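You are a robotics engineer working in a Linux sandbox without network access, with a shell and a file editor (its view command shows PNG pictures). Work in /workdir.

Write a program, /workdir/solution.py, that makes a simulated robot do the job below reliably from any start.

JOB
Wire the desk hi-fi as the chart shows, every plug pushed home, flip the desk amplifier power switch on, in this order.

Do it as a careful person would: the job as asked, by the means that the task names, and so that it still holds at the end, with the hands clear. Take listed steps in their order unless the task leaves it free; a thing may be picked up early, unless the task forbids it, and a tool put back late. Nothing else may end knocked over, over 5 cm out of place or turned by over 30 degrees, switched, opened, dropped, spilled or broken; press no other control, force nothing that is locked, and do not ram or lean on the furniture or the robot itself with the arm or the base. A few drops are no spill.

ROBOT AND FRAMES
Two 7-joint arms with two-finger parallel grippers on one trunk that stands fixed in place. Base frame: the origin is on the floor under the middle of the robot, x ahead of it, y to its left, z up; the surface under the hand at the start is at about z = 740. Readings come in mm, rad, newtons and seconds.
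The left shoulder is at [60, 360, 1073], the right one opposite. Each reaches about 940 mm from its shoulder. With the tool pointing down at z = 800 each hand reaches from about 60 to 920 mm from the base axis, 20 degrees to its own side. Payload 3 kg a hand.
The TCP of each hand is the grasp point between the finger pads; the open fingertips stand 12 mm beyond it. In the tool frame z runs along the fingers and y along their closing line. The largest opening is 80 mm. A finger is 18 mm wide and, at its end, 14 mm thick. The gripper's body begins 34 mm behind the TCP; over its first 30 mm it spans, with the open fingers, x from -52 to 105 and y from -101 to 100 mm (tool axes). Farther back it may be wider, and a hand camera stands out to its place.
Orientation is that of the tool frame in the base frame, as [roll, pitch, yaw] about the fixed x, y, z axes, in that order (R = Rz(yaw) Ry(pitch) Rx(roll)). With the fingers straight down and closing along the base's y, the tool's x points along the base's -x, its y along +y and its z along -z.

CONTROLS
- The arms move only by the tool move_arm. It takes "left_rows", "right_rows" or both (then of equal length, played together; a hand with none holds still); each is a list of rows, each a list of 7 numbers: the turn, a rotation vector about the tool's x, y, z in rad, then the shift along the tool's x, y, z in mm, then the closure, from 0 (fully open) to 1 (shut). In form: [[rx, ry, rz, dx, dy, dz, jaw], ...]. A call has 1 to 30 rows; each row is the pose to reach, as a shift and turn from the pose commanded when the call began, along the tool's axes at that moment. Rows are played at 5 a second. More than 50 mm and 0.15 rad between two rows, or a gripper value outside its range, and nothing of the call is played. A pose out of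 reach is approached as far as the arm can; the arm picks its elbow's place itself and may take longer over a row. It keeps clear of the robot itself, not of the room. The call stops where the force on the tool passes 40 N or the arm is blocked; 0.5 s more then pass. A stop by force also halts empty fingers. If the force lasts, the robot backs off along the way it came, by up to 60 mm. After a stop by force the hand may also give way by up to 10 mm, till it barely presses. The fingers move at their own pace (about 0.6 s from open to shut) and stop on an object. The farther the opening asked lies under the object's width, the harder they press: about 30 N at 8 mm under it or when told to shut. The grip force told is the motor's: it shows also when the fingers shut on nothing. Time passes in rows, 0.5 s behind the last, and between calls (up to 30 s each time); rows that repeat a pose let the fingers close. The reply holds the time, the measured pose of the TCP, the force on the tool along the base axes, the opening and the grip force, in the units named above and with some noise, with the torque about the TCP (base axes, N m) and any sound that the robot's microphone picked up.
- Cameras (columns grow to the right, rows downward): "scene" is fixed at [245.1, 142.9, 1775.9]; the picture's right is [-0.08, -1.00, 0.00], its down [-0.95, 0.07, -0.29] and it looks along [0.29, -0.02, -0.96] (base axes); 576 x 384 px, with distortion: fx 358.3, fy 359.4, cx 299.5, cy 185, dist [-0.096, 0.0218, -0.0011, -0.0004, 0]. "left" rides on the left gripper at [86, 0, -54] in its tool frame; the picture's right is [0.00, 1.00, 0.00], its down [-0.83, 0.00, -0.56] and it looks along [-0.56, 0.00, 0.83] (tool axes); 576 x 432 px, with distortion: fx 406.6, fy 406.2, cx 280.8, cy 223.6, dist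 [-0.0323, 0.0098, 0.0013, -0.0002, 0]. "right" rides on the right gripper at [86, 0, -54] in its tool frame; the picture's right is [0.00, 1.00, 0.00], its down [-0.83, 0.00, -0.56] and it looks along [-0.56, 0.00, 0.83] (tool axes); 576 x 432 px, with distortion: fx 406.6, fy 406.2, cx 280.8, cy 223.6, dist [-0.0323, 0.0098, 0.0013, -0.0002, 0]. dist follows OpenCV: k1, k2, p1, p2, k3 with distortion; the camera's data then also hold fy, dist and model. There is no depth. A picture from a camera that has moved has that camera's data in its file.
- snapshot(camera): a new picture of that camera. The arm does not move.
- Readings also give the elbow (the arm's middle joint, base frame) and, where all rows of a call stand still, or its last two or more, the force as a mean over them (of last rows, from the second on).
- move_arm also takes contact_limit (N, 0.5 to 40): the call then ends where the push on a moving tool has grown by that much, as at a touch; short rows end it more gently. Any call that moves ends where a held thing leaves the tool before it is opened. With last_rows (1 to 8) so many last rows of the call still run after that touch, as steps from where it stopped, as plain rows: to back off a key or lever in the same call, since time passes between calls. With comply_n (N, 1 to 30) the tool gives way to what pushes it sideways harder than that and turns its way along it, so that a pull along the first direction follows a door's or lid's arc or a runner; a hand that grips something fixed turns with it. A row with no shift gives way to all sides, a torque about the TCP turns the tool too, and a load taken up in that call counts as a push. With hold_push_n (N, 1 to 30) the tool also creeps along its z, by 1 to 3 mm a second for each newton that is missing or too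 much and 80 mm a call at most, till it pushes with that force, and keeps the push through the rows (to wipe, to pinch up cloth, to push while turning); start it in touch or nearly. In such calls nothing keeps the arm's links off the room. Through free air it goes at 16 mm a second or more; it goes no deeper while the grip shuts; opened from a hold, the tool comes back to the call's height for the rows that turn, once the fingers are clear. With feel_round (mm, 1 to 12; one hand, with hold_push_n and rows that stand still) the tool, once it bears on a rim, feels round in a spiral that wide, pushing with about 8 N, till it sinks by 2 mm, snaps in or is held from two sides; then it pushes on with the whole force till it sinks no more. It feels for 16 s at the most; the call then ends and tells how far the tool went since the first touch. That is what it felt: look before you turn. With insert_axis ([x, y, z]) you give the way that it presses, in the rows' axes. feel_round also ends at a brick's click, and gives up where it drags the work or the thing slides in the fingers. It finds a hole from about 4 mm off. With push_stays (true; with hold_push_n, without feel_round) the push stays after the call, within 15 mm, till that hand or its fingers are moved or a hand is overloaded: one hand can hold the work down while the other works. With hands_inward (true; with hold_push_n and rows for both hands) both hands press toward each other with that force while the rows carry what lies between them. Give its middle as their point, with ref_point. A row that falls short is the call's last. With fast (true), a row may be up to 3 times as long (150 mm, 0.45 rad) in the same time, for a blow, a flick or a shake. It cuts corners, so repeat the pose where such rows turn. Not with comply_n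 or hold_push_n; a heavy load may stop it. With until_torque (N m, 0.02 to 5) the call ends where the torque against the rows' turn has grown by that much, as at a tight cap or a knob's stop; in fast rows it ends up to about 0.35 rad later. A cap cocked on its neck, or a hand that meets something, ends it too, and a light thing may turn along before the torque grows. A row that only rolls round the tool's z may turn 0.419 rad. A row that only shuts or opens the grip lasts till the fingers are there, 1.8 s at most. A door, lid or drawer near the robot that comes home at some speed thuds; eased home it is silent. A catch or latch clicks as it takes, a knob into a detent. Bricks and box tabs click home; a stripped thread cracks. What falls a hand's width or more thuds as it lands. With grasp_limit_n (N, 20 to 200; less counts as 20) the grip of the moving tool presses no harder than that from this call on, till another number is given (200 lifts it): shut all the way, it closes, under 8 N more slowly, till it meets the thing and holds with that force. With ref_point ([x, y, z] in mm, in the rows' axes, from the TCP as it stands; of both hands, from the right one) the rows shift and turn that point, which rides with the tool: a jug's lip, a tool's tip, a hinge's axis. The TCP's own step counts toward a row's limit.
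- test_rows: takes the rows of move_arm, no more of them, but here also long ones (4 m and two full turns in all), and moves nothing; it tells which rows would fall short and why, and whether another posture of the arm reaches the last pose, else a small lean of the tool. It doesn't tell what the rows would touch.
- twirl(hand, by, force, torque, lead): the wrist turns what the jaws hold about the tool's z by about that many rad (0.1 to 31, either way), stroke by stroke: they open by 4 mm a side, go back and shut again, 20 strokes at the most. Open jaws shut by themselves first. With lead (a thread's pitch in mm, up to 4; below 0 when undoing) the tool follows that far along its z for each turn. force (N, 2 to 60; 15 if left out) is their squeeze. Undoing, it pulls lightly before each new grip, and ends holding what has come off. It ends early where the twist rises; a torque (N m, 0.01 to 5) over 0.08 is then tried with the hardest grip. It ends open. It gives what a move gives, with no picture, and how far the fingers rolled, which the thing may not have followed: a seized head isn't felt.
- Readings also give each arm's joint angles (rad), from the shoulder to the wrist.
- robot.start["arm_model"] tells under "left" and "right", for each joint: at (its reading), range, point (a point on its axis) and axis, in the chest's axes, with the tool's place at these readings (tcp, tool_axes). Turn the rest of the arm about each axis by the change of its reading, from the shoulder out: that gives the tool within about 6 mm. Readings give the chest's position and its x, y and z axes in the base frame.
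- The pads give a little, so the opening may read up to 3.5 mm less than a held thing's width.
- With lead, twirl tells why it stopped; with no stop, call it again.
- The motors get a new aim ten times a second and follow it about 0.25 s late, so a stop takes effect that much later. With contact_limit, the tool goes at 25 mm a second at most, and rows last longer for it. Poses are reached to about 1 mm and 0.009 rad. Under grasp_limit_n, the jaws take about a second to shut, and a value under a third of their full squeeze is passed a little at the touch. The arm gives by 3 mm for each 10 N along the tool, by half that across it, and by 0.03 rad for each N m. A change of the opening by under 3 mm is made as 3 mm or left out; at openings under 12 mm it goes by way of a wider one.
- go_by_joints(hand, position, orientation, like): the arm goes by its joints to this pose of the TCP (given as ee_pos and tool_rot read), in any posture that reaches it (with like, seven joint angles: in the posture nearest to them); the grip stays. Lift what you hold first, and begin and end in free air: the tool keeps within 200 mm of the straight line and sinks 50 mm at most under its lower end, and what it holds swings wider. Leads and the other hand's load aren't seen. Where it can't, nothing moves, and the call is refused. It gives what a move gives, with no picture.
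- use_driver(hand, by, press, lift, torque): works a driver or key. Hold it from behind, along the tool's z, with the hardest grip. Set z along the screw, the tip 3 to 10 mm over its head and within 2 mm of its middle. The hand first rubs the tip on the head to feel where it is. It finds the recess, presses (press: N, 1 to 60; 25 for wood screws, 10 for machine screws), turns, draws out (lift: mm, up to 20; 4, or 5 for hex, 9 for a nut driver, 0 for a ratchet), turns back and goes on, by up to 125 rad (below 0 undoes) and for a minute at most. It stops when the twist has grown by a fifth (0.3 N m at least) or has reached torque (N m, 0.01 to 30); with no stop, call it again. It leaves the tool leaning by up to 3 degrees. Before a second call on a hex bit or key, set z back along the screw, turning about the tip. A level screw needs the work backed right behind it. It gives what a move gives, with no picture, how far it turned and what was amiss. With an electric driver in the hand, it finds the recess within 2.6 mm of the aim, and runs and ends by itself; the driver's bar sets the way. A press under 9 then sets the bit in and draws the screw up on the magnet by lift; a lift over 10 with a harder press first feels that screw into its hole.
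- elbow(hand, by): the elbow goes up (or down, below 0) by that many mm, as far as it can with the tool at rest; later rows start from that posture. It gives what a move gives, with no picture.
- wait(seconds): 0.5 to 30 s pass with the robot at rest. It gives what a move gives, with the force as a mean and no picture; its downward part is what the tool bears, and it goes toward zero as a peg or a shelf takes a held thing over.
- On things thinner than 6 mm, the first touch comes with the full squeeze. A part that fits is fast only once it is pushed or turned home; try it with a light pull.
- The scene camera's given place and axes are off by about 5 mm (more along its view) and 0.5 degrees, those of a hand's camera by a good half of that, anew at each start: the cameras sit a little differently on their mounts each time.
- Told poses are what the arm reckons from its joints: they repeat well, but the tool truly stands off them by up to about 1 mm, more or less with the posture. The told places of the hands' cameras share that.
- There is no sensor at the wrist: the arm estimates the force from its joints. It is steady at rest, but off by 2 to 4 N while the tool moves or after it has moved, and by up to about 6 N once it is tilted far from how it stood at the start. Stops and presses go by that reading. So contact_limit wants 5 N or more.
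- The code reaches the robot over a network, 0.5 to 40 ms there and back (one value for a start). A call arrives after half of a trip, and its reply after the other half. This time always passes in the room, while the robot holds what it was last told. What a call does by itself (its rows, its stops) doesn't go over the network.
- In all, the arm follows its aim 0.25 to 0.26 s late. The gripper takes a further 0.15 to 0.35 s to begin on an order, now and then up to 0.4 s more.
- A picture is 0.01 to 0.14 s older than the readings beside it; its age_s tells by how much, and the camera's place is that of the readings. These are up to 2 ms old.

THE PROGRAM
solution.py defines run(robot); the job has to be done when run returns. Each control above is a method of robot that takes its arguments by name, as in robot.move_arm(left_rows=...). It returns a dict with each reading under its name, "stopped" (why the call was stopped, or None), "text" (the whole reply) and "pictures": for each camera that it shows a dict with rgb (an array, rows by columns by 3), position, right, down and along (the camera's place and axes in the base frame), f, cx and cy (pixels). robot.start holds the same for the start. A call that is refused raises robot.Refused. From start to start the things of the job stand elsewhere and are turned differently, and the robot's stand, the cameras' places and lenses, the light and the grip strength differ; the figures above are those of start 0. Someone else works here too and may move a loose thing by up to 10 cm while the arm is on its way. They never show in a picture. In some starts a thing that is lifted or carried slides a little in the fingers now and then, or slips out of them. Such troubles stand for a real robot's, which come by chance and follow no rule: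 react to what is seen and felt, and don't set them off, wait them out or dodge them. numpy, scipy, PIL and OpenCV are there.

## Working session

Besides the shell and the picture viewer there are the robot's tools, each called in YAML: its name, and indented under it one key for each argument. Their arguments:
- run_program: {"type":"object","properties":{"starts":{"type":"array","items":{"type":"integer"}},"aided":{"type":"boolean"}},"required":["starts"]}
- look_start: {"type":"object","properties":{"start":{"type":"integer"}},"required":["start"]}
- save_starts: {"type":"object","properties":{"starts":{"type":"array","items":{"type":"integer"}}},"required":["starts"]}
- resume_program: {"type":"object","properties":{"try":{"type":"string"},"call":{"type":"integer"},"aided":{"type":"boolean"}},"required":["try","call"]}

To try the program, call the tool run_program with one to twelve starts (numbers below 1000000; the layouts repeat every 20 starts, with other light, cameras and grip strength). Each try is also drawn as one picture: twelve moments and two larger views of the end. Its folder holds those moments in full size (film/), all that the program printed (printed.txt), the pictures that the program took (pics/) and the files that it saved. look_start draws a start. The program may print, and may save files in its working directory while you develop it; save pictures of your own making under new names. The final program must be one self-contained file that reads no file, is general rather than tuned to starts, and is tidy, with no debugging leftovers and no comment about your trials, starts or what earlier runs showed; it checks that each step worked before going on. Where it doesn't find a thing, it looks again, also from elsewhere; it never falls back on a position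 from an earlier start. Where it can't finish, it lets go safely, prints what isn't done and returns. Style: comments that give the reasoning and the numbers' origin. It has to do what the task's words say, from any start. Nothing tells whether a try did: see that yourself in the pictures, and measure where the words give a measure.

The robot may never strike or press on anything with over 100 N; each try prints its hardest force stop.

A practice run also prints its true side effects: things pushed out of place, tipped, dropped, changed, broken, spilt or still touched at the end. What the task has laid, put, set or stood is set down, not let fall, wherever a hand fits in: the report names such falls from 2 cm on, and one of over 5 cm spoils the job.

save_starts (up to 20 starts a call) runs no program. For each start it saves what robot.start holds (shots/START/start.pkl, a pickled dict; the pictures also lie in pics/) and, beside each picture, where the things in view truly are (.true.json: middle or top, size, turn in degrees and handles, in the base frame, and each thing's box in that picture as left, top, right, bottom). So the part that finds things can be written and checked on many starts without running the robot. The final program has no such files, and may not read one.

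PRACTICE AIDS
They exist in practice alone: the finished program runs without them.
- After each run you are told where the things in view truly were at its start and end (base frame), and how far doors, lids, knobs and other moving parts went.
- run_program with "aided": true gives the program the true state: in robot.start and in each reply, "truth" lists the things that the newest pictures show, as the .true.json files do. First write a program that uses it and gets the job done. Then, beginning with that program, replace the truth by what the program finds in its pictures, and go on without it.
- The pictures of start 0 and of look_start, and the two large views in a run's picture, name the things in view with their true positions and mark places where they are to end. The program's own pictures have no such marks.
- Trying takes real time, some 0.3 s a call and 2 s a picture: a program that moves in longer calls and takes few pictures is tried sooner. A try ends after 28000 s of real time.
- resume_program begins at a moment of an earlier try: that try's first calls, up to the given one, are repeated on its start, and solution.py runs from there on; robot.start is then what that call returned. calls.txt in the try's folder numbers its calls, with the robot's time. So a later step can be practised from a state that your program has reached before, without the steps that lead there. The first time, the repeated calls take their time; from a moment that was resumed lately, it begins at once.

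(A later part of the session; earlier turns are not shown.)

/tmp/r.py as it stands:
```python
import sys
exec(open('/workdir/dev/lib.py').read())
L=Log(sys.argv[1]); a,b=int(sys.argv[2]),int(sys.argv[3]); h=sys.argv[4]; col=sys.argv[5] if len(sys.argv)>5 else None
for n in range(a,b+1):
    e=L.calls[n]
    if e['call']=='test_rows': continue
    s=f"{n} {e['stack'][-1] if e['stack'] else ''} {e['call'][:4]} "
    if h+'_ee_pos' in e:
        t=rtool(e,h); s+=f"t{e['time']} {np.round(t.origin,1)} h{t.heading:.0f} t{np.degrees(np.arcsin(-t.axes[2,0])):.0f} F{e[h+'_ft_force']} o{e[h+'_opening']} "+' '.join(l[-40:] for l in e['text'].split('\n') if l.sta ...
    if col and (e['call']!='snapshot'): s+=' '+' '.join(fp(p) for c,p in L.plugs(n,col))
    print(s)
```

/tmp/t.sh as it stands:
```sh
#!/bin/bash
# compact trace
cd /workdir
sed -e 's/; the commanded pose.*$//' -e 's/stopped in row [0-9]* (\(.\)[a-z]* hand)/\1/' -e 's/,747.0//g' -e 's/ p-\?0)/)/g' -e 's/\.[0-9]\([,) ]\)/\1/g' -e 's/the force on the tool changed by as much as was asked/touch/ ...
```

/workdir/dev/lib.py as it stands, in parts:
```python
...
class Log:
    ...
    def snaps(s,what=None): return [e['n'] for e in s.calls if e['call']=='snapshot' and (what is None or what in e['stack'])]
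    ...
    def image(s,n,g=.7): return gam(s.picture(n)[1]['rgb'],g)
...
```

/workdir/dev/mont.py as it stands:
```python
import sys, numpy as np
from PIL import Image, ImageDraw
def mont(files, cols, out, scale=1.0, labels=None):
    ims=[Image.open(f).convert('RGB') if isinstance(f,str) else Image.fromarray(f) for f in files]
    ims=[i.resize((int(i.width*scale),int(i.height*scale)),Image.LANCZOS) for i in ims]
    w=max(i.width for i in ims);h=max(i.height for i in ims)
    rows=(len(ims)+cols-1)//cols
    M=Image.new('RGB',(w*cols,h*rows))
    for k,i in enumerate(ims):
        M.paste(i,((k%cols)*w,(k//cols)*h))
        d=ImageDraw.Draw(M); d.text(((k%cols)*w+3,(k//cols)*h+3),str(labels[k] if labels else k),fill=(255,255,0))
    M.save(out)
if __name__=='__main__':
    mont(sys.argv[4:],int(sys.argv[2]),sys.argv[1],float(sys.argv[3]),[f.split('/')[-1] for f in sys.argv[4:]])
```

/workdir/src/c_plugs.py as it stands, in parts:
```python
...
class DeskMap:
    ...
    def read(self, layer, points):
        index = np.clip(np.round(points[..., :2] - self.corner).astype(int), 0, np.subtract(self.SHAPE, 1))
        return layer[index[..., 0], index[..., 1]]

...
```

run_program:
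  starts: [1,3,6,7,8,11,13,15,17,18,19,4]
  aided: true

```text
start 1: the program ran to its end; ended at 518 s after 351 calls; force stops 0; side effects: none; picture: runs/014_start1/film.png
truly, at the start (base frame, mm): orange digital lead middle [432.0, 354.0, 743.0]; orange phono plug middle [486.0, 433.0, 747.0], turned -66.0 degrees; orange phono plug middle [527.0, 342.0, 747.0], turned -66.0 degrees; white signal lead middle [352.0, 282.0, 743.0]; white phono plug middle [446.0, 283.0, 747.0], turned -118.0 degrees; white phono plug middle [403.0, 204.0, 747.0], turned -118.0 degrees; red signal lead middle [433.0, 95.0, 743.0]; red phono plug middle [500.0, 161.0, 747.0], turned -74.0 degrees; red phono plug middle [525.0, 74.0, 747.0], turned -74.0 degrees; blue speaker lead middle [319.0, 279.0, 701.0]; blue banana plug middle [469.0, 551.0, 747.0], turned -84.0 degrees; blue banana plug middle [443.0, -13.0, 747.0], turned -101.0 degrees; green speaker lead middle [351.0, -170.0, 743.0]; green banana plug middle [436.0, -92.0, 747.0], turned -79.0 degrees; green banana plug middle [459.0, -210.0, 747.0], turned -79.0 degrees; desk amplifier power switch middle [603.0, -76.0, 820.0], turned to -0.0 degrees (shut 0.0, open 36.0)
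truly, at the end (base frame, mm): orange digital lead middle [498.0, 322.0, 764.0]; orange phono plug middle [583.0, 361.0, 775.0], turned -91.0 degrees; orange phono plug middle [576.0, 277.0, 776.0], turned -92.0 degrees; white signal lead middle [497.0, 174.0, 764.0]; white phono plug middle [573.0, 231.0, 776.0], turned -93.0 degrees; white phono plug middle [582.0, 117.0, 775.0], turned -96.0 degrees; red signal lead middle [495.0, 136.0, 761.0]; red phono plug middle [572.0, 189.0, 775.0], turned -92.0 degrees; red phono plug middle [577.0, 75.0, 775.0], turned -96.0 degrees; blue speaker lead middle [403.0, 287.0, 750.0]; blue banana plug middle [575.0, 7.0, 776.0], turned -96.0 degrees; green speaker lead middle [475.0, -139.0, 763.0]; green banana plug middle [568.0, -67.0, 776.0], turned -96.0 degrees; green banana plug middle [572.0, -215.0, 776.0], turned -88.0 degrees; desk amplifier power switch middle [609.0, -77.0, 820.0], turned to 36.0 degrees (shut 0.0, open 36.0); left desk speaker middle [658.0, 558.0, 835.0], turned -86.0 degrees
truly, parts that move: desk amplifier power switch turns from 0 (shut) to 36 (open) degrees: -0 at the start, -0 to 36 on the way, 36 at the end
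ON
calls 351 robot time 517.9 real 787

start 3: the program ran to its end; ended at 595 s after 423 calls; force stops 0; side effects: none; picture: runs/014_start3/film.png
truly, at the start (base frame, mm): orange digital lead middle [500.0, 200.0, 743.0]; orange phono plug middle [585.0, 242.0, 747.0], turned -95.0 degrees; orange phono plug middle [576.0, 142.0, 747.0], turned -95.0 degrees; white signal lead middle [455.0, -66.0, 745.0]; white phono plug middle [524.0, -6.0, 747.0], turned -79.0 degrees; white phono plug middle [548.0, -92.0, 747.0], turned -79.0 degrees; red signal lead middle [440.0, -66.0, 743.0]; red phono plug middle [534.0, -55.0, 747.0], turned -110.0 degrees; red phono plug middle [499.0, -138.0, 747.0], turned -112.0 degrees; blue speaker lead middle [434.0, 85.0, 744.0]; blue banana plug middle [575.0, 373.0, 747.0], turned -88.0 degrees; blue banana plug middle [594.0, -191.0, 747.0], turned -89.0 degrees; green speaker lead middle [393.0, -333.0, 743.0]; green banana plug middle [485.0, -264.0, 747.0], turned -85.0 degrees; green banana plug middle [496.0, -383.0, 747.0], turned -85.0 degrees; desk amplifier power switch middle [666.0, -273.0, 820.0], turned to -0.0 degrees (shut 0.0, open 36.0)
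truly, at the end (base frame, mm): orange digital lead middle [547.0, 109.0, 764.0]; orange phono plug middle [623.0, 158.0, 776.0], turned -88.0 degrees; orange phono plug middle [632.0, 70.0, 775.0], turned -88.0 degrees; white signal lead middle [549.0, -27.0, 767.0]; white phono plug middle [632.0, 24.0, 775.0], turned -90.0 degrees; white phono plug middle [629.0, -83.0, 776.0], turned -91.0 degrees; red signal lead middle [551.0, -71.0, 756.0]; red phono plug middle [632.0, -18.0, 775.0], turned -90.0 degrees; red phono plug middle [627.0, -125.0, 775.0], turned -91.0 degrees; blue speaker lead middle [472.0, 78.0, 750.0]; blue banana plug middle [625.0, 352.0, 776.0], turned -91.0 degrees; blue banana plug middle [632.0, -193.0, 776.0], turned -91.0 degrees; green speaker lead middle [528.0, -333.0, 763.0]; green banana plug middle [631.0, -268.0, 776.0], turned -91.0 degrees; green banana plug middle [618.0, -411.0, 776.0], turned -95.0 degrees; desk amplifier power switch middle [672.0, -274.0, 820.0], turned to 36.0 degrees (shut 0.0, open 36.0)
truly, parts that move: desk amplifier power switch turns from 0 (shut) to 36 (open) degrees: -0 at the start, -0 to 36 on the way, 36 at the end
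ON
calls 423 robot time 595.5 real 922

start 6: the program ran to its end; ended at 827 s after 551 calls; force stops 0; side effects: set blue lead a on the floor; set blue lead b on the floor; picture: runs/014_start6/film.png
truly, at the start (base frame, mm): orange digital lead middle [470.0, 146.0, 743.0]; orange phono plug middle [509.0, 234.0, 747.0], turned -56.0 degrees; orange phono plug middle [566.0, 151.0, 747.0], turned -55.0 degrees; white signal lead middle [551.0, 165.0, 743.0]; white phono plug middle [625.0, 223.0, 747.0], turned -80.0 degrees; white phono plug middle [640.0, 134.0, 747.0], turned -80.0 degrees; red signal lead middle [545.0, -3.0, 743.0]; red phono plug middle [637.0, 14.0, 747.0], turned -109.0 degrees; red phono plug middle [609.0, -72.0, 747.0], turned -108.0 degrees; blue speaker lead middle [396.0, 170.0, 687.0]; blue banana plug middle [574.0, 415.0, 747.0], turned -93.0 degrees; blue banana plug middle [460.0, -156.0, 747.0], turned -121.0 degrees; green speaker lead middle [508.0, -204.0, 743.0]; green banana plug middle [623.0, -189.0, 747.0], turned -114.0 degrees; green banana plug middle [574.0, -299.0, 747.0], turned -114.0 degrees; desk amplifier power switch middle [717.0, -176.0, 820.0], turned to -0.0 degrees (shut 0.0, open 36.0)
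truly, at the end (base frame, mm): orange digital lead middle [601.0, 215.0, 765.0]; orange phono plug middle [683.0, 259.0, 776.0], turned -90.0 degrees; orange phono plug middle [682.0, 172.0, 776.0], turned -89.0 degrees; white signal lead middle [601.0, 71.0, 758.0]; white phono plug middle [683.0, 126.0, 776.0], turned -89.0 degrees; white phono plug middle [675.0, 14.0, 776.0], turned -90.0 degrees; red signal lead middle [601.0, 31.0, 757.0]; red phono plug middle [684.0, 84.0, 775.0], turned -89.0 degrees; red phono plug middle [676.0, -28.0, 775.0], turned -90.0 degrees; blue speaker lead middle [259.0, 501.0, 7.0]; blue banana plug middle [-14.0, 319.0, 7.0], turned -21.0 degrees; blue banana plug middle [381.0, 807.0, 7.0], turned 12.0 degrees; green speaker lead middle [584.0, -225.0, 760.0]; green banana plug middle [682.0, -171.0, 776.0], turned -90.0 degrees; green banana plug middle [680.0, -290.0, 776.0], turned -98.0 degrees; left desk speaker middle [757.0, 446.0, 835.0], turned -92.0 degrees
truly, parts that move: desk amplifier power switch turns from 0 (shut) to 36 (open) degrees: -0 at the start, -0 to -0 on the way, -0 at the end
Setback: the blue plug is not in the amplifier
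Setback: the blue plug is not in the amplifier
Setback: the blue plug is not in the amplifier
Setback: the blue plug is not in the amplifier
Setback: the blue plug is not in the amplifier
Setback: the blue plug is not in the amplifier
['NOT DONE', ('blue', 'amplifier')]
calls 551 robot time 827.2 real 977

start 7: the program ran to its end; ended at 597 s after 391 calls; force stops 0; side effects: none; picture: runs/014_start7/film.png
truly, at the start (base frame, mm): orange digital lead middle [416.0, 124.0, 743.0]; orange phono plug middle [490.0, 185.0, 747.0], turned -82.0 degrees; orange phono plug middle [504.0, 86.0, 747.0], turned -82.0 degrees; white signal lead middle [499.0, 156.0, 743.0]; white phono plug middle [589.0, 183.0, 747.0], turned -102.0 degrees; white phono plug middle [571.0, 95.0, 747.0], turned -101.0 degrees; red signal lead middle [488.0, -53.0, 743.0]; red phono plug middle [572.0, -11.0, 747.0], turned -92.0 degrees; red phono plug middle [568.0, -101.0, 747.0], turned -92.0 degrees; blue speaker lead middle [390.0, 112.0, 742.0]; blue banana plug middle [507.0, 407.0, 747.0], turned -84.0 degrees; blue banana plug middle [564.0, -155.0, 747.0], turned -84.0 degrees; green speaker lead middle [411.0, -264.0, 743.0]; green banana plug middle [512.0, -208.0, 747.0], turned -92.0 degrees; green banana plug middle [507.0, -328.0, 747.0], turned -92.0 degrees; desk amplifier power switch middle [673.0, -225.0, 820.0], turned to -0.0 degrees (shut 0.0, open 36.0)
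truly, at the end (base frame, mm): orange digital lead middle [555.0, 158.0, 764.0]; orange phono plug middle [633.0, 210.0, 775.0], turned -89.0 degrees; orange phono plug middle [633.0, 121.0, 776.0], turned -89.0 degrees; white signal lead middle [553.0, 23.0, 766.0]; white phono plug middle [634.0, 75.0, 776.0], turned -89.0 degrees; white phono plug middle [633.0, -34.0, 776.0], turned -91.0 degrees; red signal lead middle [554.0, -20.0, 760.0]; red phono plug middle [634.0, 33.0, 775.0], turned -89.0 degrees; red phono plug middle [633.0, -77.0, 775.0], turned -90.0 degrees; blue speaker lead middle [455.0, 117.0, 750.0]; blue banana plug middle [613.0, 393.0, 776.0], turned -85.0 degrees; blue banana plug middle [637.0, -145.0, 776.0], turned -90.0 degrees; green speaker lead middle [532.0, -283.0, 763.0]; green banana plug middle [637.0, -220.0, 776.0], turned -89.0 degrees; green banana plug middle [619.0, -361.0, 776.0], turned -97.0 degrees; desk amplifier power switch middle [679.0, -225.0, 820.0], turned to 36.0 degrees (shut 0.0, open 36.0)
truly, parts that move: desk amplifier power switch turns from 0 (shut) to 36 (open) degrees: -0 at the start, -0 to 36 on the way, 36 at the end
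Setback: the fingers did not close squarely on the orange plug
Setback: the lead has caught on something
ON
calls 391 robot time 597.4 real 917

start 8: the program ran to its end; ended at 894 s after 640 calls; force stops 0; side effects: none; picture: runs/014_start8/film.png
truly, at the start (base frame, mm): orange digital lead middle [445.0, 155.0, 743.0]; orange phono plug middle [514.0, 222.0, 747.0], turned -77.0 degrees; orange phono plug middle [536.0, 124.0, 747.0], turned -77.0 degrees; white signal lead middle [501.0, -15.0, 744.0]; white phono plug middle [595.0, -10.0, 747.0], turned -115.0 degrees; white phono plug middle [556.0, -92.0, 747.0], turned -116.0 degrees; red signal lead middle [539.0, -100.0, 743.0]; red phono plug middle [621.0, -55.0, 747.0], turned -90.0 degrees; red phono plug middle [622.0, -145.0, 747.0], turned -90.0 degrees; blue speaker lead middle [407.0, 46.0, 693.0]; blue banana plug middle [529.0, 333.0, 747.0], turned -80.0 degrees; blue banana plug middle [549.0, -230.0, 747.0], turned -97.0 degrees; green speaker lead middle [534.0, -317.0, 743.0]; green banana plug middle [628.0, -250.0, 747.0], turned -86.0 degrees; green banana plug middle [636.0, -370.0, 747.0], turned -86.0 degrees; desk amplifier power switch middle [699.0, -272.0, 820.0], turned to -0.0 degrees (shut 0.0, open 36.0)
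truly, at the end (base frame, mm): orange digital lead middle [558.0, 102.0, 754.0]; orange phono plug middle [524.0, 219.0, 747.0], turned -11.0 degrees; orange phono plug middle [683.0, 72.0, 775.0], turned -90.0 degrees; white signal lead middle [592.0, -20.0, 763.0]; white phono plug middle [684.0, 26.0, 775.0], turned -90.0 degrees; white phono plug middle [659.0, -82.0, 776.0], turned -90.0 degrees; red signal lead middle [594.0, -62.0, 757.0]; red phono plug middle [684.0, -16.0, 776.0], turned -90.0 degrees; red phono plug middle [659.0, -124.0, 776.0], turned -90.0 degrees; blue speaker lead middle [430.0, 44.0, 731.0]; blue banana plug middle [529.0, 333.0, 747.0], turned -80.0 degrees; blue banana plug middle [663.0, -192.0, 776.0], turned -90.0 degrees; green speaker lead middle [573.0, -335.0, 762.0]; green banana plug middle [664.0, -267.0, 776.0], turned -89.0 degrees; green banana plug middle [676.0, -395.0, 776.0], turned -90.0 degrees; desk amplifier power switch middle [699.0, -272.0, 820.0], turned to -0.0 degrees (shut 0.0, open 36.0)
truly, parts that move: desk amplifier power switch turns from 0 (shut) to 36 (open) degrees: -0 at the start, -0 to -0 on the way, -0 at the end
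Setback: no plug can be got at
Setback: no plug can be got at
Setback: no plug can be got at
Setback: no plug can be got at
Setback: no plug can be got at
Setback: no plug can be got at
['NOT DONE', ('blue', 'left speaker'), ('orange', 'player')]
calls 640 robot time 894.5 real 1113

start 11: the program ran to its end; ended at 641 s after 461 calls; force stops 0; side effects: none; picture: runs/014_start11/film.png
truly, at the start (base frame, mm): orange digital lead middle [434.0, 210.0, 743.0]; orange phono plug middle [490.0, 287.0, 747.0], turned -68.0 degrees; orange phono plug middle [528.0, 195.0, 747.0], turned -68.0 degrees; white signal lead middle [499.0, 97.0, 743.0]; white phono plug middle [580.0, 144.0, 747.0], turned -88.0 degrees; white phono plug middle [582.0, 54.0, 747.0], turned -88.0 degrees; red signal lead middle [486.0, 51.0, 745.0]; red phono plug middle [564.0, 105.0, 747.0], turned -83.0 degrees; red phono plug middle [573.0, 15.0, 747.0], turned -84.0 degrees; blue speaker lead middle [402.0, 246.0, 743.0]; blue banana plug middle [576.0, 513.0, 747.0], turned -96.0 degrees; blue banana plug middle [519.0, -49.0, 747.0], turned -96.0 degrees; green speaker lead middle [451.0, -147.0, 743.0]; green banana plug middle [566.0, -139.0, 747.0], turned -117.0 degrees; green banana plug middle [511.0, -245.0, 747.0], turned -117.0 degrees; desk amplifier power switch middle [650.0, -127.0, 820.0], turned to -0.0 degrees (shut 0.0, open 36.0)
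truly, at the end (base frame, mm): orange digital lead middle [549.0, 265.0, 764.0]; orange phono plug middle [633.0, 310.0, 776.0], turned -90.0 degrees; orange phono plug middle [627.0, 218.0, 776.0], turned -86.0 degrees; white signal lead middle [541.0, 122.0, 758.0]; white phono plug middle [630.0, 173.0, 776.0], turned -86.0 degrees; white phono plug middle [609.0, 63.0, 775.0], turned -89.0 degrees; red signal lead middle [539.0, 81.0, 761.0]; red phono plug middle [629.0, 131.0, 775.0], turned -88.0 degrees; red phono plug middle [609.0, 21.0, 775.0], turned -90.0 degrees; blue speaker lead middle [459.0, 235.0, 750.0]; blue banana plug middle [633.0, 498.0, 776.0], turned -84.0 degrees; blue banana plug middle [615.0, -47.0, 776.0], turned -90.0 degrees; green speaker lead middle [520.0, -179.0, 762.0]; green banana plug middle [614.0, -122.0, 776.0], turned -91.0 degrees; green banana plug middle [622.0, -242.0, 776.0], turned -96.0 degrees; desk amplifier power switch middle [657.0, -127.0, 820.0], turned to 36.0 degrees (shut 0.0, open 36.0)
truly, parts that move: desk amplifier power switch turns from 0 (shut) to 36 (open) degrees: -0 at the start, -0 to 36 on the way, 36 at the end
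Setback: the green socket of the amplifier does not show
Setback: the green socket of the amplifier does not show
Setback: the green socket of the amplifier does not show
ON
calls 461 robot time 641.3 real 936

start 13: the program ran to its end; ended at 650 s after 444 calls; force stops 0; side effects: none; picture: runs/014_start13/film.png
truly, at the start (base frame, mm): orange digital lead middle [562.0, 190.0, 743.0]; orange phono plug middle [635.0, 252.0, 747.0], turned -81.0 degrees; orange phono plug middle [650.0, 153.0, 747.0], turned -81.0 degrees; white signal lead middle [655.0, 56.0, 743.0]; white phono plug middle [744.0, 86.0, 747.0], turned -100.0 degrees; white phono plug middle [729.0, -3.0, 747.0], turned -99.0 degrees; red signal lead middle [599.0, -13.0, 745.0]; red phono plug middle [682.0, 32.0, 747.0], turned -90.0 degrees; red phono plug middle [681.0, -58.0, 747.0], turned -91.0 degrees; blue speaker lead middle [527.0, 101.0, 736.0]; blue banana plug middle [623.0, 404.0, 747.0], turned -80.0 degrees; blue banana plug middle [720.0, -153.0, 747.0], turned -80.0 degrees; green speaker lead middle [631.0, -261.0, 743.0]; green banana plug middle [738.0, -218.0, 747.0], turned -99.0 degrees; green banana plug middle [718.0, -337.0, 747.0], turned -99.0 degrees; desk amplifier power switch middle [823.0, -183.0, 820.0], turned to -0.0 degrees (shut 0.0, open 36.0)
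truly, at the end (base frame, mm): orange digital lead middle [701.0, 219.0, 766.0]; orange phono plug middle [783.0, 261.0, 776.0], turned -91.0 degrees; orange phono plug middle [783.0, 175.0, 776.0], turned -90.0 degrees; white signal lead middle [702.0, 68.0, 762.0]; white phono plug middle [782.0, 129.0, 775.0], turned -90.0 degrees; white phono plug middle [780.0, 6.0, 776.0], turned -90.0 degrees; red signal lead middle [703.0, 26.0, 765.0]; red phono plug middle [782.0, 87.0, 777.0], turned -91.0 degrees; red phono plug middle [781.0, -36.0, 776.0], turned -90.0 degrees; blue speaker lead middle [648.0, 164.0, 750.0]; blue banana plug middle [787.0, 446.0, 776.0], turned -91.0 degrees; blue banana plug middle [786.0, -104.0, 776.0], turned -89.0 degrees; green speaker lead middle [691.0, -245.0, 763.0]; green banana plug middle [788.0, -179.0, 776.0], turned -89.0 degrees; green banana plug middle [787.0, -310.0, 776.0], turned -91.0 degrees; desk amplifier power switch middle [830.0, -183.0, 820.0], turned to 36.0 degrees (shut 0.0, open 36.0)
truly, parts that move: desk amplifier power switch turns from 0 (shut) to 36 (open) degrees: -0 at the start, -0 to 36 on the way, 36 at the end
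ON
calls 444 robot time 650.3 real 984

start 15: the program ran to its end; ended at 466 s after 389 calls; force stops 0; side effects: none; picture: runs/014_start15/film.png
truly, at the start (base frame, mm): orange digital lead middle [390.0, 198.0, 743.0]; orange phono plug middle [485.0, 200.0, 747.0], turned -58.0 degrees; white signal lead middle [478.0, 99.0, 743.0]; white phono plug middle [566.0, 131.0, 747.0], turned -98.0 degrees; white phono plug middle [553.0, 42.0, 747.0], turned -98.0 degrees; red signal lead middle [485.0, -32.0, 743.0]; red phono plug middle [575.0, -3.0, 747.0], turned -101.0 degrees; red phono plug middle [557.0, -92.0, 747.0], turned -101.0 degrees; blue speaker lead middle [336.0, 164.0, 687.0]; blue banana plug middle [483.0, 435.0, 747.0], turned -87.0 degrees; blue banana plug middle [446.0, -128.0, 747.0], turned -100.0 degrees; green speaker lead middle [459.0, -284.0, 743.0]; green banana plug middle [522.0, -188.0, 747.0], turned -65.0 degrees; green banana plug middle [574.0, -296.0, 747.0], turned -65.0 degrees; desk amplifier power switch middle [652.0, -128.0, 820.0], turned to -0.0 degrees (shut 0.0, open 36.0); right desk speaker middle [716.0, -254.0, 835.0], turned -98.0 degrees
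truly, at the end (base frame, mm): orange digital lead middle [390.0, 198.0, 743.0]; orange phono plug middle [431.0, 284.0, 747.0], turned -58.0 degrees; orange phono plug middle [485.0, 200.0, 747.0], turned -58.0 degrees; white signal lead middle [478.0, 99.0, 743.0]; white phono plug middle [566.0, 131.0, 747.0], turned -98.0 degrees; white phono plug middle [553.0, 42.0, 747.0], turned -98.0 degrees; red signal lead middle [485.0, -32.0, 743.0]; red phono plug middle [575.0, -3.0, 747.0], turned -101.0 degrees; red phono plug middle [557.0, -92.0, 747.0], turned -101.0 degrees; blue speaker lead middle [336.0, 164.0, 687.0]; blue banana plug middle [483.0, 435.0, 747.0], turned -87.0 degrees; blue banana plug middle [446.0, -128.0, 747.0], turned -100.0 degrees; green speaker lead middle [459.0, -284.0, 743.0]; green banana plug middle [522.0, -188.0, 747.0], turned -65.0 degrees; green banana plug middle [574.0, -296.0, 747.0], turned -65.0 degrees; desk amplifier power switch middle [652.0, -128.0, 820.0], turned to -0.0 degrees (shut 0.0, open 36.0)
truly, parts that move: desk amplifier power switch turns from 0 (shut) to 36 (open) degrees: -0 at the start, -0 to -0 on the way, -0 at the end
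Setback: no plug can be got at
Setback: no plug can be got at
Setback: no plug can be got at
Setback: no plug can be got at
Setback: no plug can be got at
Setback: no plug can be got at
['NOT DONE', ('blue', 'left speaker'), ('orange', 'player'), ('orange', 'converter'), ('white', 'converter'), ('red', 'converter'), ('white', 'amplifier'), ('red', 'amplifier'), ('blue', 'amplifier'), ('green', 'amplifier'), ('green', 'right speaker')]
calls 389 robot time 465.7 real 500

start 17: the program ran to its end; ended at 693 s after 440 calls; force stops 0; side effects: none; picture: runs/014_start17/film.png
truly, at the start (base frame, mm): orange digital lead middle [454.0, 252.0, 743.0]; orange phono plug middle [522.0, 319.0, 747.0], turned -77.0 degrees; orange phono plug middle [545.0, 222.0, 747.0], turned -77.0 degrees; white signal lead middle [512.0, 105.0, 743.0]; white phono plug middle [579.0, 171.0, 747.0], turned -73.0 degrees; white phono plug middle [604.0, 85.0, 747.0], turned -73.0 degrees; red signal lead middle [486.0, 4.0, 743.0]; red phono plug middle [574.0, 37.0, 747.0], turned -98.0 degrees; red phono plug middle [562.0, -52.0, 747.0], turned -98.0 degrees; blue speaker lead middle [398.0, 94.0, 709.0]; blue banana plug middle [470.0, 404.0, 747.0], turned -75.0 degrees; blue banana plug middle [602.0, -148.0, 747.0], turned -82.0 degrees; green speaker lead middle [493.0, -282.0, 743.0]; green banana plug middle [602.0, -243.0, 747.0], turned -101.0 degrees; green banana plug middle [578.0, -361.0, 747.0], turned -101.0 degrees; desk amplifier power switch middle [723.0, -175.0, 820.0], turned to -0.0 degrees (shut 0.0, open 36.0)
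truly, at the end (base frame, mm): orange digital lead middle [579.0, 211.0, 764.0]; orange phono plug middle [659.0, 259.0, 775.0], turned -88.0 degrees; orange phono plug middle [661.0, 168.0, 775.0], turned -87.0 degrees; white signal lead middle [592.0, 64.0, 765.0]; white phono plug middle [662.0, 122.0, 775.0], turned -88.0 degrees; white phono plug middle [683.0, 15.0, 775.0], turned -90.0 degrees; red signal lead middle [593.0, 20.0, 763.0]; red phono plug middle [663.0, 80.0, 775.0], turned -89.0 degrees; red phono plug middle [682.0, -27.0, 775.0], turned -89.0 degrees; blue speaker lead middle [517.0, 170.0, 750.0]; blue banana plug middle [673.0, 453.0, 776.0], turned -91.0 degrees; blue banana plug middle [687.0, -95.0, 776.0], turned -90.0 degrees; green speaker lead middle [578.0, -231.0, 763.0]; green banana plug middle [687.0, -170.0, 776.0], turned -90.0 degrees; green banana plug middle [662.0, -303.0, 776.0], turned -91.0 degrees; right desk speaker middle [748.0, -305.0, 835.0], turned -91.0 degrees
truly, parts that move: desk amplifier power switch turns from 0 (shut) to 36 (open) degrees: -0 at the start, -0 to 36 on the way, 36 at the end
ON
calls 440 robot time 693.2 real 953

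start 18: the program ran to its end; ended at 514 s after 461 calls; force stops 0; side effects: none; picture: runs/014_start18/film.png
truly, at the start (base frame, mm): orange digital lead middle [604.0, 248.0, 743.0]; orange phono plug middle [686.0, 297.0, 747.0], turned -91.0 degrees; orange phono plug middle [685.0, 197.0, 747.0], turned -91.0 degrees; white signal lead middle [537.0, 203.0, 744.0]; white phono plug middle [622.0, 241.0, 747.0], turned -94.0 degrees; white phono plug middle [617.0, 152.0, 747.0], turned -95.0 degrees; red signal lead middle [539.0, 64.0, 743.0]; red phono plug middle [629.0, 90.0, 747.0], turned -102.0 degrees; red phono plug middle [610.0, 2.0, 747.0], turned -102.0 degrees; blue speaker lead middle [440.0, 222.0, 670.0]; blue banana plug middle [590.0, 471.0, 747.0], turned -92.0 degrees; blue banana plug middle [487.0, -126.0, 747.0], turned -146.0 degrees; green speaker lead middle [534.0, -233.0, 743.0]; green banana plug middle [628.0, -166.0, 747.0], turned -86.0 degrees; green banana plug middle [636.0, -286.0, 747.0], turned -86.0 degrees; desk amplifier power switch middle [753.0, -132.0, 820.0], turned to -0.0 degrees (shut 0.0, open 36.0)
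truly, at the end (base frame, mm): orange digital lead middle [651.0, 267.0, 767.0]; orange phono plug middle [732.0, 310.0, 776.0], turned -91.0 degrees; orange phono plug middle [732.0, 223.0, 776.0], turned -90.0 degrees; white signal lead middle [649.0, 121.0, 763.0]; white phono plug middle [733.0, 177.0, 776.0], turned -90.0 degrees; white phono plug middle [725.0, 61.0, 775.0], turned -94.0 degrees; red signal lead middle [650.0, 78.0, 758.0]; red phono plug middle [733.0, 135.0, 775.0], turned -91.0 degrees; red phono plug middle [724.0, 19.0, 776.0], turned -94.0 degrees; blue speaker lead middle [481.0, 244.0, 730.0]; blue banana plug middle [738.0, 495.0, 776.0], turned -90.0 degrees; blue banana plug middle [487.0, -126.0, 747.0], turned -145.0 degrees; green speaker lead middle [632.0, -192.0, 762.0]; green banana plug middle [718.0, -124.0, 776.0], turned -95.0 degrees; green banana plug middle [738.0, -259.0, 776.0], turned -90.0 degrees
truly, parts that move: desk amplifier power switch turns from 0 (shut) to 36 (open) degrees: -0 at the start, -0 to -0 on the way, -0 at the end
['NOT DONE', ('blue', 'amplifier')]
calls 461 robot time 514.4 real 759

start 19: the program ran to its end; ended at 824 s after 578 calls; force stops 0; side effects: none; picture: runs/014_start19/film.png
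truly, at the start (base frame, mm): orange digital lead middle [509.0, 202.0, 743.0]; orange phono plug middle [576.0, 270.0, 747.0], turned -76.0 degrees; orange phono plug middle [600.0, 173.0, 747.0], turned -76.0 degrees; white signal lead middle [516.0, 78.0, 744.0]; white phono plug middle [601.0, 119.0, 747.0], turned -93.0 degrees; white phono plug middle [596.0, 28.0, 747.0], turned -93.0 degrees; red signal lead middle [589.0, 18.0, 743.0]; red phono plug middle [679.0, 45.0, 747.0], turned -102.0 degrees; red phono plug middle [660.0, -43.0, 747.0], turned -102.0 degrees; blue speaker lead middle [441.0, 102.0, 689.0]; blue banana plug middle [607.0, 363.0, 747.0], turned -89.0 degrees; blue banana plug middle [533.0, -197.0, 747.0], turned -102.0 degrees; green speaker lead middle [516.0, -266.0, 743.0]; green banana plug middle [637.0, -262.0, 747.0], turned -124.0 degrees; green banana plug middle [570.0, -362.0, 747.0], turned -124.0 degrees; desk amplifier power switch middle [773.0, -225.0, 820.0], turned to -0.0 degrees (shut 0.0, open 36.0)
truly, at the end (base frame, mm): orange digital lead middle [509.0, 202.0, 743.0]; orange phono plug middle [576.0, 270.0, 747.0], turned -76.0 degrees; orange phono plug middle [600.0, 173.0, 747.0], turned -76.0 degrees; white signal lead middle [519.0, 71.0, 745.0]; white phono plug middle [601.0, 119.0, 747.0], turned -92.0 degrees; red signal lead middle [626.0, -26.0, 753.0]; red phono plug middle [674.0, 47.0, 747.0], turned -79.0 degrees; red phono plug middle [732.0, -77.0, 776.0], turned -91.0 degrees; blue speaker lead middle [490.0, 128.0, 739.0]; blue banana plug middle [737.0, 395.0, 776.0], turned -91.0 degrees; blue banana plug middle [533.0, -196.0, 747.0], turned -105.0 degrees; green speaker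 lead middle [586.0, -245.0, 754.0]; green banana plug middle [738.0, -220.0, 776.0], turned -90.0 degrees; green banana plug middle [576.0, -366.0, 747.0], turned -153.0 degrees; desk amplifier power switch middle [773.0, -225.0, 820.0], turned to -0.0 degrees (shut 0.0, open 36.0)
truly, parts that move: desk amplifier power switch turns from 0 (shut) to 36 (open) degrees: -0 at the start, -0 to -0 on the way, -0 at the end
Setback: no plug can be got at
Setback: no plug can be got at
Setback: no plug can be got at
Setback: no plug can be got at
Setback: no plug can be got at
Setback: no plug can be got at
['NOT DONE', ('orange', 'player'), ('orange', 'converter'), ('white', 'converter'), ('red', 'converter'), ('white', 'amplifier'), ('blue', 'amplifier'), ('green', 'right speaker')]
calls 578 robot time 823.5 real 865

start 4: the program ran to its end; ended at 532 s after 360 calls; force stops 0; side effects: none; picture: runs/014_start4/film.png
truly, at the start (base frame, mm): orange digital lead middle [409.0, 218.0, 743.0]; orange phono plug middle [480.0, 282.0, 747.0], turned -79.0 degrees; orange phono plug middle [499.0, 184.0, 747.0], turned -79.0 degrees; white signal lead middle [387.0, 70.0, 743.0]; white phono plug middle [449.0, 140.0, 747.0], turned -70.0 degrees; white phono plug middle [480.0, 56.0, 747.0], turned -70.0 degrees; red signal lead middle [398.0, -136.0, 743.0]; red phono plug middle [447.0, -56.0, 747.0], turned -60.0 degrees; red phono plug middle [492.0, -134.0, 747.0], turned -60.0 degrees; blue speaker lead middle [343.0, 65.0, 743.0]; blue banana plug middle [478.0, 353.0, 747.0], turned -88.0 degrees; blue banana plug middle [501.0, -211.0, 747.0], turned -88.0 degrees; green speaker lead middle [395.0, -324.0, 743.0];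 green banana plug middle [500.0, -276.0, 747.0], turned -97.0 degrees; green banana plug middle [486.0, -395.0, 747.0], turned -97.0 degrees; desk amplifier power switch middle [623.0, -225.0, 820.0], turned to -0.0 degrees (shut 0.0, open 36.0)
truly, at the end (base frame, mm): orange digital lead middle [501.0, 164.0, 764.0]; orange phono plug middle [583.0, 210.0, 775.0], turned -90.0 degrees; orange phono plug middle [582.0, 121.0, 776.0], turned -89.0 degrees; white signal lead middle [503.0, 19.0, 761.0]; white phono plug middle [583.0, 75.0, 775.0], turned -89.0 degrees; white phono plug middle [582.0, -35.0, 775.0], turned -91.0 degrees; red signal lead middle [502.0, -21.0, 763.0]; red phono plug middle [583.0, 33.0, 775.0], turned -90.0 degrees; red phono plug middle [582.0, -77.0, 775.0], turned -89.0 degrees; blue speaker lead middle [424.0, 113.0, 750.0]; blue banana plug middle [579.0, 400.0, 776.0], turned -92.0 degrees; blue banana plug middle [588.0, -145.0, 776.0], turned -90.0 degrees; green speaker lead middle [480.0, -278.0, 763.0]; green banana plug middle [587.0, -220.0, 776.0], turned -91.0 degrees; green banana plug middle [565.0, -348.0, 776.0], turned -91.0 degrees; desk amplifier power switch middle [629.0, -225.0, 820.0], turned to 36.0 degrees (shut 0.0, open 36.0)
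truly, parts that move: desk amplifier power switch turns from 0 (shut) to 36 (open) degrees: -0 at the start, -0 to 36 on the way, 36 at the end
ON
calls 360 robot time 532.3 real 792
```

```bash
cd /workdir; /tmp/t.sh 014_start6 | cut -c1-900 | tail -8; cat > /tmp/ld.py <<'E'
import sys
exec(open('/workdir/dev/lib.py').read())
L=Log(sys.argv[1]); a,b=int(sys.argv[2]),int(sys.argv[3])
for e in L.events:
    if e['event']=='look_down' and a<=e['n']<=b: print(e['n'],e['side'][0],e['args'][0][:2].round(),' '.join(c[0]+str(p[1][:2].round().astype(int)) for c,l in e['loose'].items() for p in l))
E
python3 /tmp/ld.py 014_start15 0 45; echo; python3 /tmp/ld.py 014_start8 560 580; echo;  python3 /tmp/ld.py 014_start19 540 560; echo; python3 /tmp/ld.py 014_start18 420 461; /tmp/t.sh 014_start18 | tail -2 | cut -c1-700
```

```text
#91 CG white P(638,134 h10) amplifier -> G(c2 P(632,133,755 h10 p22) o30 F) | #95 take -> [P(-0,0,10 h0 p-22) True] | #102 mh -> P(-0,0,10 h0 p-22) | push [0 6 9 12 15 12 4] True | #104 feel_in -> [True True] | #115 out 0.7 | 
#122 CG white P(604,184 h40) converter -> G(c1 P(600,180,755 h40 p22) o30 F) | #125 take -> [P(-1,0,9 h0 p-22) True] | #132 mh -> P(-1,0,9 h0 p-23) | push [0 6 10 13 17 20 17 4] True | #134 feel_in -> [True True] | #146 out 1.3 | 
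#152 CG green P(624,-188 h-24) amplifier -> G(c0 P(616,-185,755 h-24 p27) o48 F) | #155 take -> [P(-3,0,12 h0 p-27) True] | #162 mh -> P(-3,0,12 h0 p-27) | #165 ['feel_in'] None ['heard: thud'] | push [-1 5 8 12 16 16 16 2] True | #164 feel_in -> [True True] | #176 out -0.7 | 
#190 CG orange P(508,233 h44) player -> G(c0 P(504,229,755 h44 p22) o30 F) | #193 take -> [P(-2,-0,9 h-0 p-22) True] | #200 mh -> P(-2,-0,9 h-0 p-22) | push [-1 5 8 8 9 2] True | #202 feel_in -> [True True] | #212 out 0.5 | 
#236 CG green P(573,-299 h-25) right speaker -> G(c8 P(557,-292,755 h-25 p27) o48 F) | #239 take -> [P(-12,0,15 h0 p-27) True] | #246 mh -> P(-12,0,15 h0 p-27) | push [1 6 10 12 13 14 1] True | #248 feel_in -> [True True] | #259 out -0.1 | #320 out -5.1 | #322 press_home blue left speaker -5 -> False | #328 out -5.1 | #273 recover_plugs  -> None | 
#347 CG orange P(585,97 h-38) converter -> G(c63 P(581,101,758 h-38 p5) o30 loose cov) | 
#348 CG orange P(585,97 h-38) converter -> G(c63 P(581,101,758 h-38 p5) o30 loose cov) | #355 set_down P(513,182,754 h-15 p5) -> None | #349 drag . orange P(585,97 h-38) converter -> True | 
#369 CG orange P(554,151 h-44) converter -> G(c0 P(550,155,755 h-44 p22) o30 F) | #372 take -> [P(-2,-0,10 h-0 p-22) True] | #379 mh -> P(-2,-0,10 h-0 p-22) | push [2 7 10 13 11 1] True | #381 feel_in -> [True True] | #391 out 1.2 | #418 out None | #418 confirm blue amplifier False !! the blue plug is not in the amplifier | #398 recover_plugs  !! the blue plug is not in the amplifier | #444 out None | #444 confirm blue amplifier False !! the blue plug is not in the amplifier | #424 recover_plugs  !! the blue plug is not in the amplifier | #470 out None | #470 confirm blue amplifier False !! the blue plug is not in the amplifier | #450 recover_plugs  !! the blue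 plug is not in the amplifier | #496 out None | #496 confirm blue amplifier False !! the blue plug is not in the amplifier | #476 recover_plugs  !! the blue plug is not in the amplifier | #522 out None | #522 confirm blue amplifier
12 l [502. 418.] o[431 285] b[483 435]
15 l [502. 233.] o[432 284] o[486 199] w[554  42] w[567 131] b[483 435]
18 l [474.  50.] o[485 199] o[ 337 -121] o[432 284] w[554  43] w[567 132] r[575  -3] r[558 -91] b[ 447 -128] b[483 435]
22 r [ 478. -208.] o[ 352 -223] o[334 -27] o[485 199] o[432 284] w[554  43] w[567 132] r[574  -3] r[557 -91] g[ 523 -188] g[ 574 -296] b[ 446 -128] b[483 435]
26 l [567. 132.] o[432 283] o[485 199] o[ 352 -223] o[334 -27] w[567 131] w[554  43] r[575  -3] r[557 -91] g[ 523 -188] g[ 574 -296] b[ 446 -128] b[483 435]
29 l [483. 435.] o[431 285] o[346 385] o[485 199] o[ 352 -223] o[334 -27] w[567 131] w[554  43] r[575  -3] r[557 -91] g[ 523 -188] g[ 574 -296] b[483 435] b[ 446 -128]
32 l [567. 131.] o[432 284] o[485 199] o[346 385] o[ 352 -223] o[334 -27] w[553  43] w[567 132] r[575  -3] r[557 -91] g[ 523 -188] g[ 574 -296] b[483 435] b[ 446 -128]
35 l [483. 435.] o[431 285] o[350 381] o[485 199] o[ 352 -223] o[334 -27] w[553  43] w[567 132] r[575  -3] r[557 -91] g[ 523 -188] g[ 574 -296] b[483 435] b[ 446 -128]
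38 l [567. 132.] o[432 283] o[485 199] o[350 381] o[ 352 -223] o[334 -27] w[553  42] w[567 131] r[575  -3] r[557 -91] g[ 523 -188] g[ 574 -296] b[483 435] b[ 446 -128]
41 l [483. 435.] o[431 285] o[352 388] o[485 199] o[ 352 -223] o[334 -27] w[553  42] w[567 131] r[575  -3] r[557 -91] g[ 523 -188] g[ 574 -296] b[483 435] b[ 446 -128]
44 l [567. 131.] o[431 283] o[485 199] o[352 388] o[ 352 -223] o[334 -27] w[553  42] w[566 131] r[575  -3] r[557 -91] g[ 523 -188] g[ 574 -296] b[483 435] b[ 446 -128]

562 l [523. 218.] o[523 218] b[528 332]
565 l [528. 332.] o[523 219] b[528 332]
568 l [523. 219.] o[523 219] b[528 332]
571 l [528. 332.] o[523 219] b[528 332]
574 l [523. 219.] o[523 218] b[528 332]
577 l [528. 332.] o[523 218] b[528 332]

541 l [575. 271.] o[599 174] o[575 271] o[ 442 -329] w[600 120] w[601   9] r[673  48] g[ 577 -365] b[ 532 -195]
545 r [ 577. -365.] o[ 441 -333] o[599 174] o[575 271] w[600 120] w[601   9] r[673  48] g[ 576 -365] b[ 532 -194]
549 l [599. 174.] o[599 173] o[575 271] o[ 441 -333] w[601   9] w[600 119] r[674  48] g[ 576 -365] b[ 532 -194]
553 r [ 576. -365.] o[ 440 -332] o[599 173] o[575 271] w[601   9] w[600 119] r[674  48] g[ 576 -365] b[ 532 -195]
557 l [599. 173.] o[575 271] o[599 174] o[ 440 -332] w[600  10] w[600 120] r[673  49] g[ 576 -365] b[ 532 -195]

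421 r [ 488. -125.] 
424 r [606. -50.] b[ 488 -125]
427 r [ 488. -125.] 
430 r [606. -50.] b[ 488 -124]
433 r [ 488. -124.] 
436 r [606. -50.] b[ 488 -125]
439 r [ 488. -125.] 
442 r [606. -50.] b[ 488 -125]
445 r [ 488. -125.] 
448 r [606. -50.] b[ 488 -125]
451 r [ 488. -125.] 
454 r [606. -50.] b[ 488 -125]
457 r [ 488. -125.] 
460 r [606. -50.] b[ 488 -125]
#277 CG green P(629,-166 h4) amplifier -> G(c0 P(620,-166,755 h4 p27) o48 F) | #280 take -> [P(-4,0,12 h0 p-27) True] | #287 mh -> P(-4,0,11 h0 p-26) | push [-2 -1 3 5 4 7 9 14 16 16 2] True | #289 feel_in -> [True True] | #304 out -0.8 | 
#312 CG green P(642,-279 h-29) right speaker -> G(c8 P(626,-270,755 h-29 p27) o48 F) | #315 take -> [P(-11,0,16 h0 p-27) True] | #322 mh -> P(-12,0,15 h0 p-25) | push [0 5 9 11 13 4 11] True | #324 feel_in -> [True True] | #335 out -0.5 | #343 recover_plugs  -> None | #349 recover_plugs  -> None | #355 recover_plugs  -> None | #361 recover_plugs  -> None | #367 recover_plugs  -> None | #373 recover_plugs  -> None | #379 recover_plugs  -> None | #385 recover_plugs  -> None | #391 recover_plugs  -> None | #397 recover_plugs  -> None | #403 recover_plugs  -> None | #409 recover_plugs  -> None | #415 recover_plugs  -> None | #421 recover_plugs  -> None | #427 recover_plugs  -> None | #433 recove
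```

```bash
cd /workdir && python3 /tmp/r.py 014_start6 146 167 right blue | cut -c1-170; python3 - <<'E'
exec(open('/workdir/dev/lib.py').read())
ims=[];lab=[]
for r,ns in (('014_start6',(22,152,158,164)),('014_start18',(421,424)),('014_start15',(18,22)),('014_start19',(545,))):
    L=Log(r)
    for n in ns:
        n=min(L.snaps(),key=lambda m:abs(m-n)); ims.append(L.image(n)[::-1,::-1].copy()); lab.append(f'{r[4:]} {n}')
mont(ims,3,'view/a.png',.8,lab)
E
```

```text
146 let_go move t237.4 [ 400.4 -389.8 1080.4] h-0 t0 F[-0.2, -1.6, -0.2] o80.0  (574.0,415.0,747.0 h-3 p0) (460.0,-156.0,747.0 h-31 p1)
147 look_at_socket move t239.2 [ 400.4 -389.9 1080.4] h-0 t0 F[-0.4, -1.2, -0.3] o80.0  (574.0,415.0,747.0 h-3 p0) (460.0,-156.0,747.0 h-31 p1)
148 look_at_socket snap 
149 wire_next move t245.3 [ 400.4 -389.9 1080.4] h-0 t0 F[-0.5, -0.1, -0.7] o80.0  (574.0,415.0,747.0 h-3 p0) (460.0,-156.0,747.0 h-31 p1)
151 look_down move t248.3 [ 629.8 -188.8  970.3] h0 t-28 F[1.4, -1.7, -0.6] o80.0  (574.0,415.0,747.0 h-3 p0) (460.0,-156.0,747.0 h-31 p1)
152 look_down snap 
154 look_at_socket move t251.7 [ 630.4 -172.   836.4] h0 t8 F[-0.1, -1.1, 0.0] o80.0  (574.0,415.0,747.0 h-3 p0) (460.0,-156.0,747.0 h-31 p1)
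155 look_at_socket snap 
156 take move t253.7 [ 616.9 -184.5  807.8] h-24 t27 F[-1.0, -0.7, -0.6] o48.0  (574.0,415.0,747.0 h-3 p0) (460.0,-156.0,747.0 h-31 p1)
157 take snap 
158 take move t255.2 [ 616.7 -184.6  807.8] h-24 t27 F[-0.8, -0.9, -1.0] o48.0  (574.0,415.0,747.0 h-3 p0) (460.0,-156.0,747.0 h-31 p1)
159 take move t256.5 [ 615.2 -185.9  773.7] h-24 t27 F[-0.8, -0.8, 0.6] o48.0  (574.0,415.0,747.0 h-3 p0) (460.0,-156.0,747.0 h-31 p1)
160 take move t258.3 [ 615.2 -185.1  756.2] h-24 t27 F[-1.5, -1.3, 0.2] o48.0  (574.0,415.0,747.0 h-3 p0) (460.0,-156.0,747.0 h-31 p1)
161 take move t260.0 [ 615.3 -185.2  756.2] h-24 t27 F[-1.5, -1.3, 0.2] o31.6  (574.0,415.0,747.0 h-3 p0) (460.0,-156.0,747.0 h-31 p1)
162 lift move t262.6 [ 614.4 -185.1  808.1] h-24 t27 F[-1.3, -0.5, 0.7] o31.6  (574.0,415.0,747.0 h-3 p0) (459.0,-156.0,754.0 h-33 p-5)
163 measure_hold move t265.1 [ 593.9 -170.6  819.7] h0 t-12 F[-0.3, -1.3, -1.5] o31.6  (410.0,404.0,761.0 h99 p-19) (359.0,422.0,26.0 h-42 p51)
164 measure_hold snap 
165 feel_in move t267.9 [ 635.9 -171.5  785.2] h0 t26 F[-1.2, -0.7, -0.9] o31.6 heard: thud (-14.0,319.0,7.0 h69 p-0) (381.0,807.0,7.0 h102 p-0)
166 feel_in move t269.0 [ 648.8 -171.2  785.8] h0 t27 F[-1.2, -0.1, -0.4] o31.6  (-14.0,319.0,7.0 h69 p-0) (381.0,807.0,7.0 h102 p-0)
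167 feel_in move t274.0 [ 667.1 -170.7  785.5] h0 t27 F[0.2, -0.6, -0.7] o31.6  (-14.0,319.0,7.0 h69 p-0) (381.0,807.0,7.0 h102 p-0)
```

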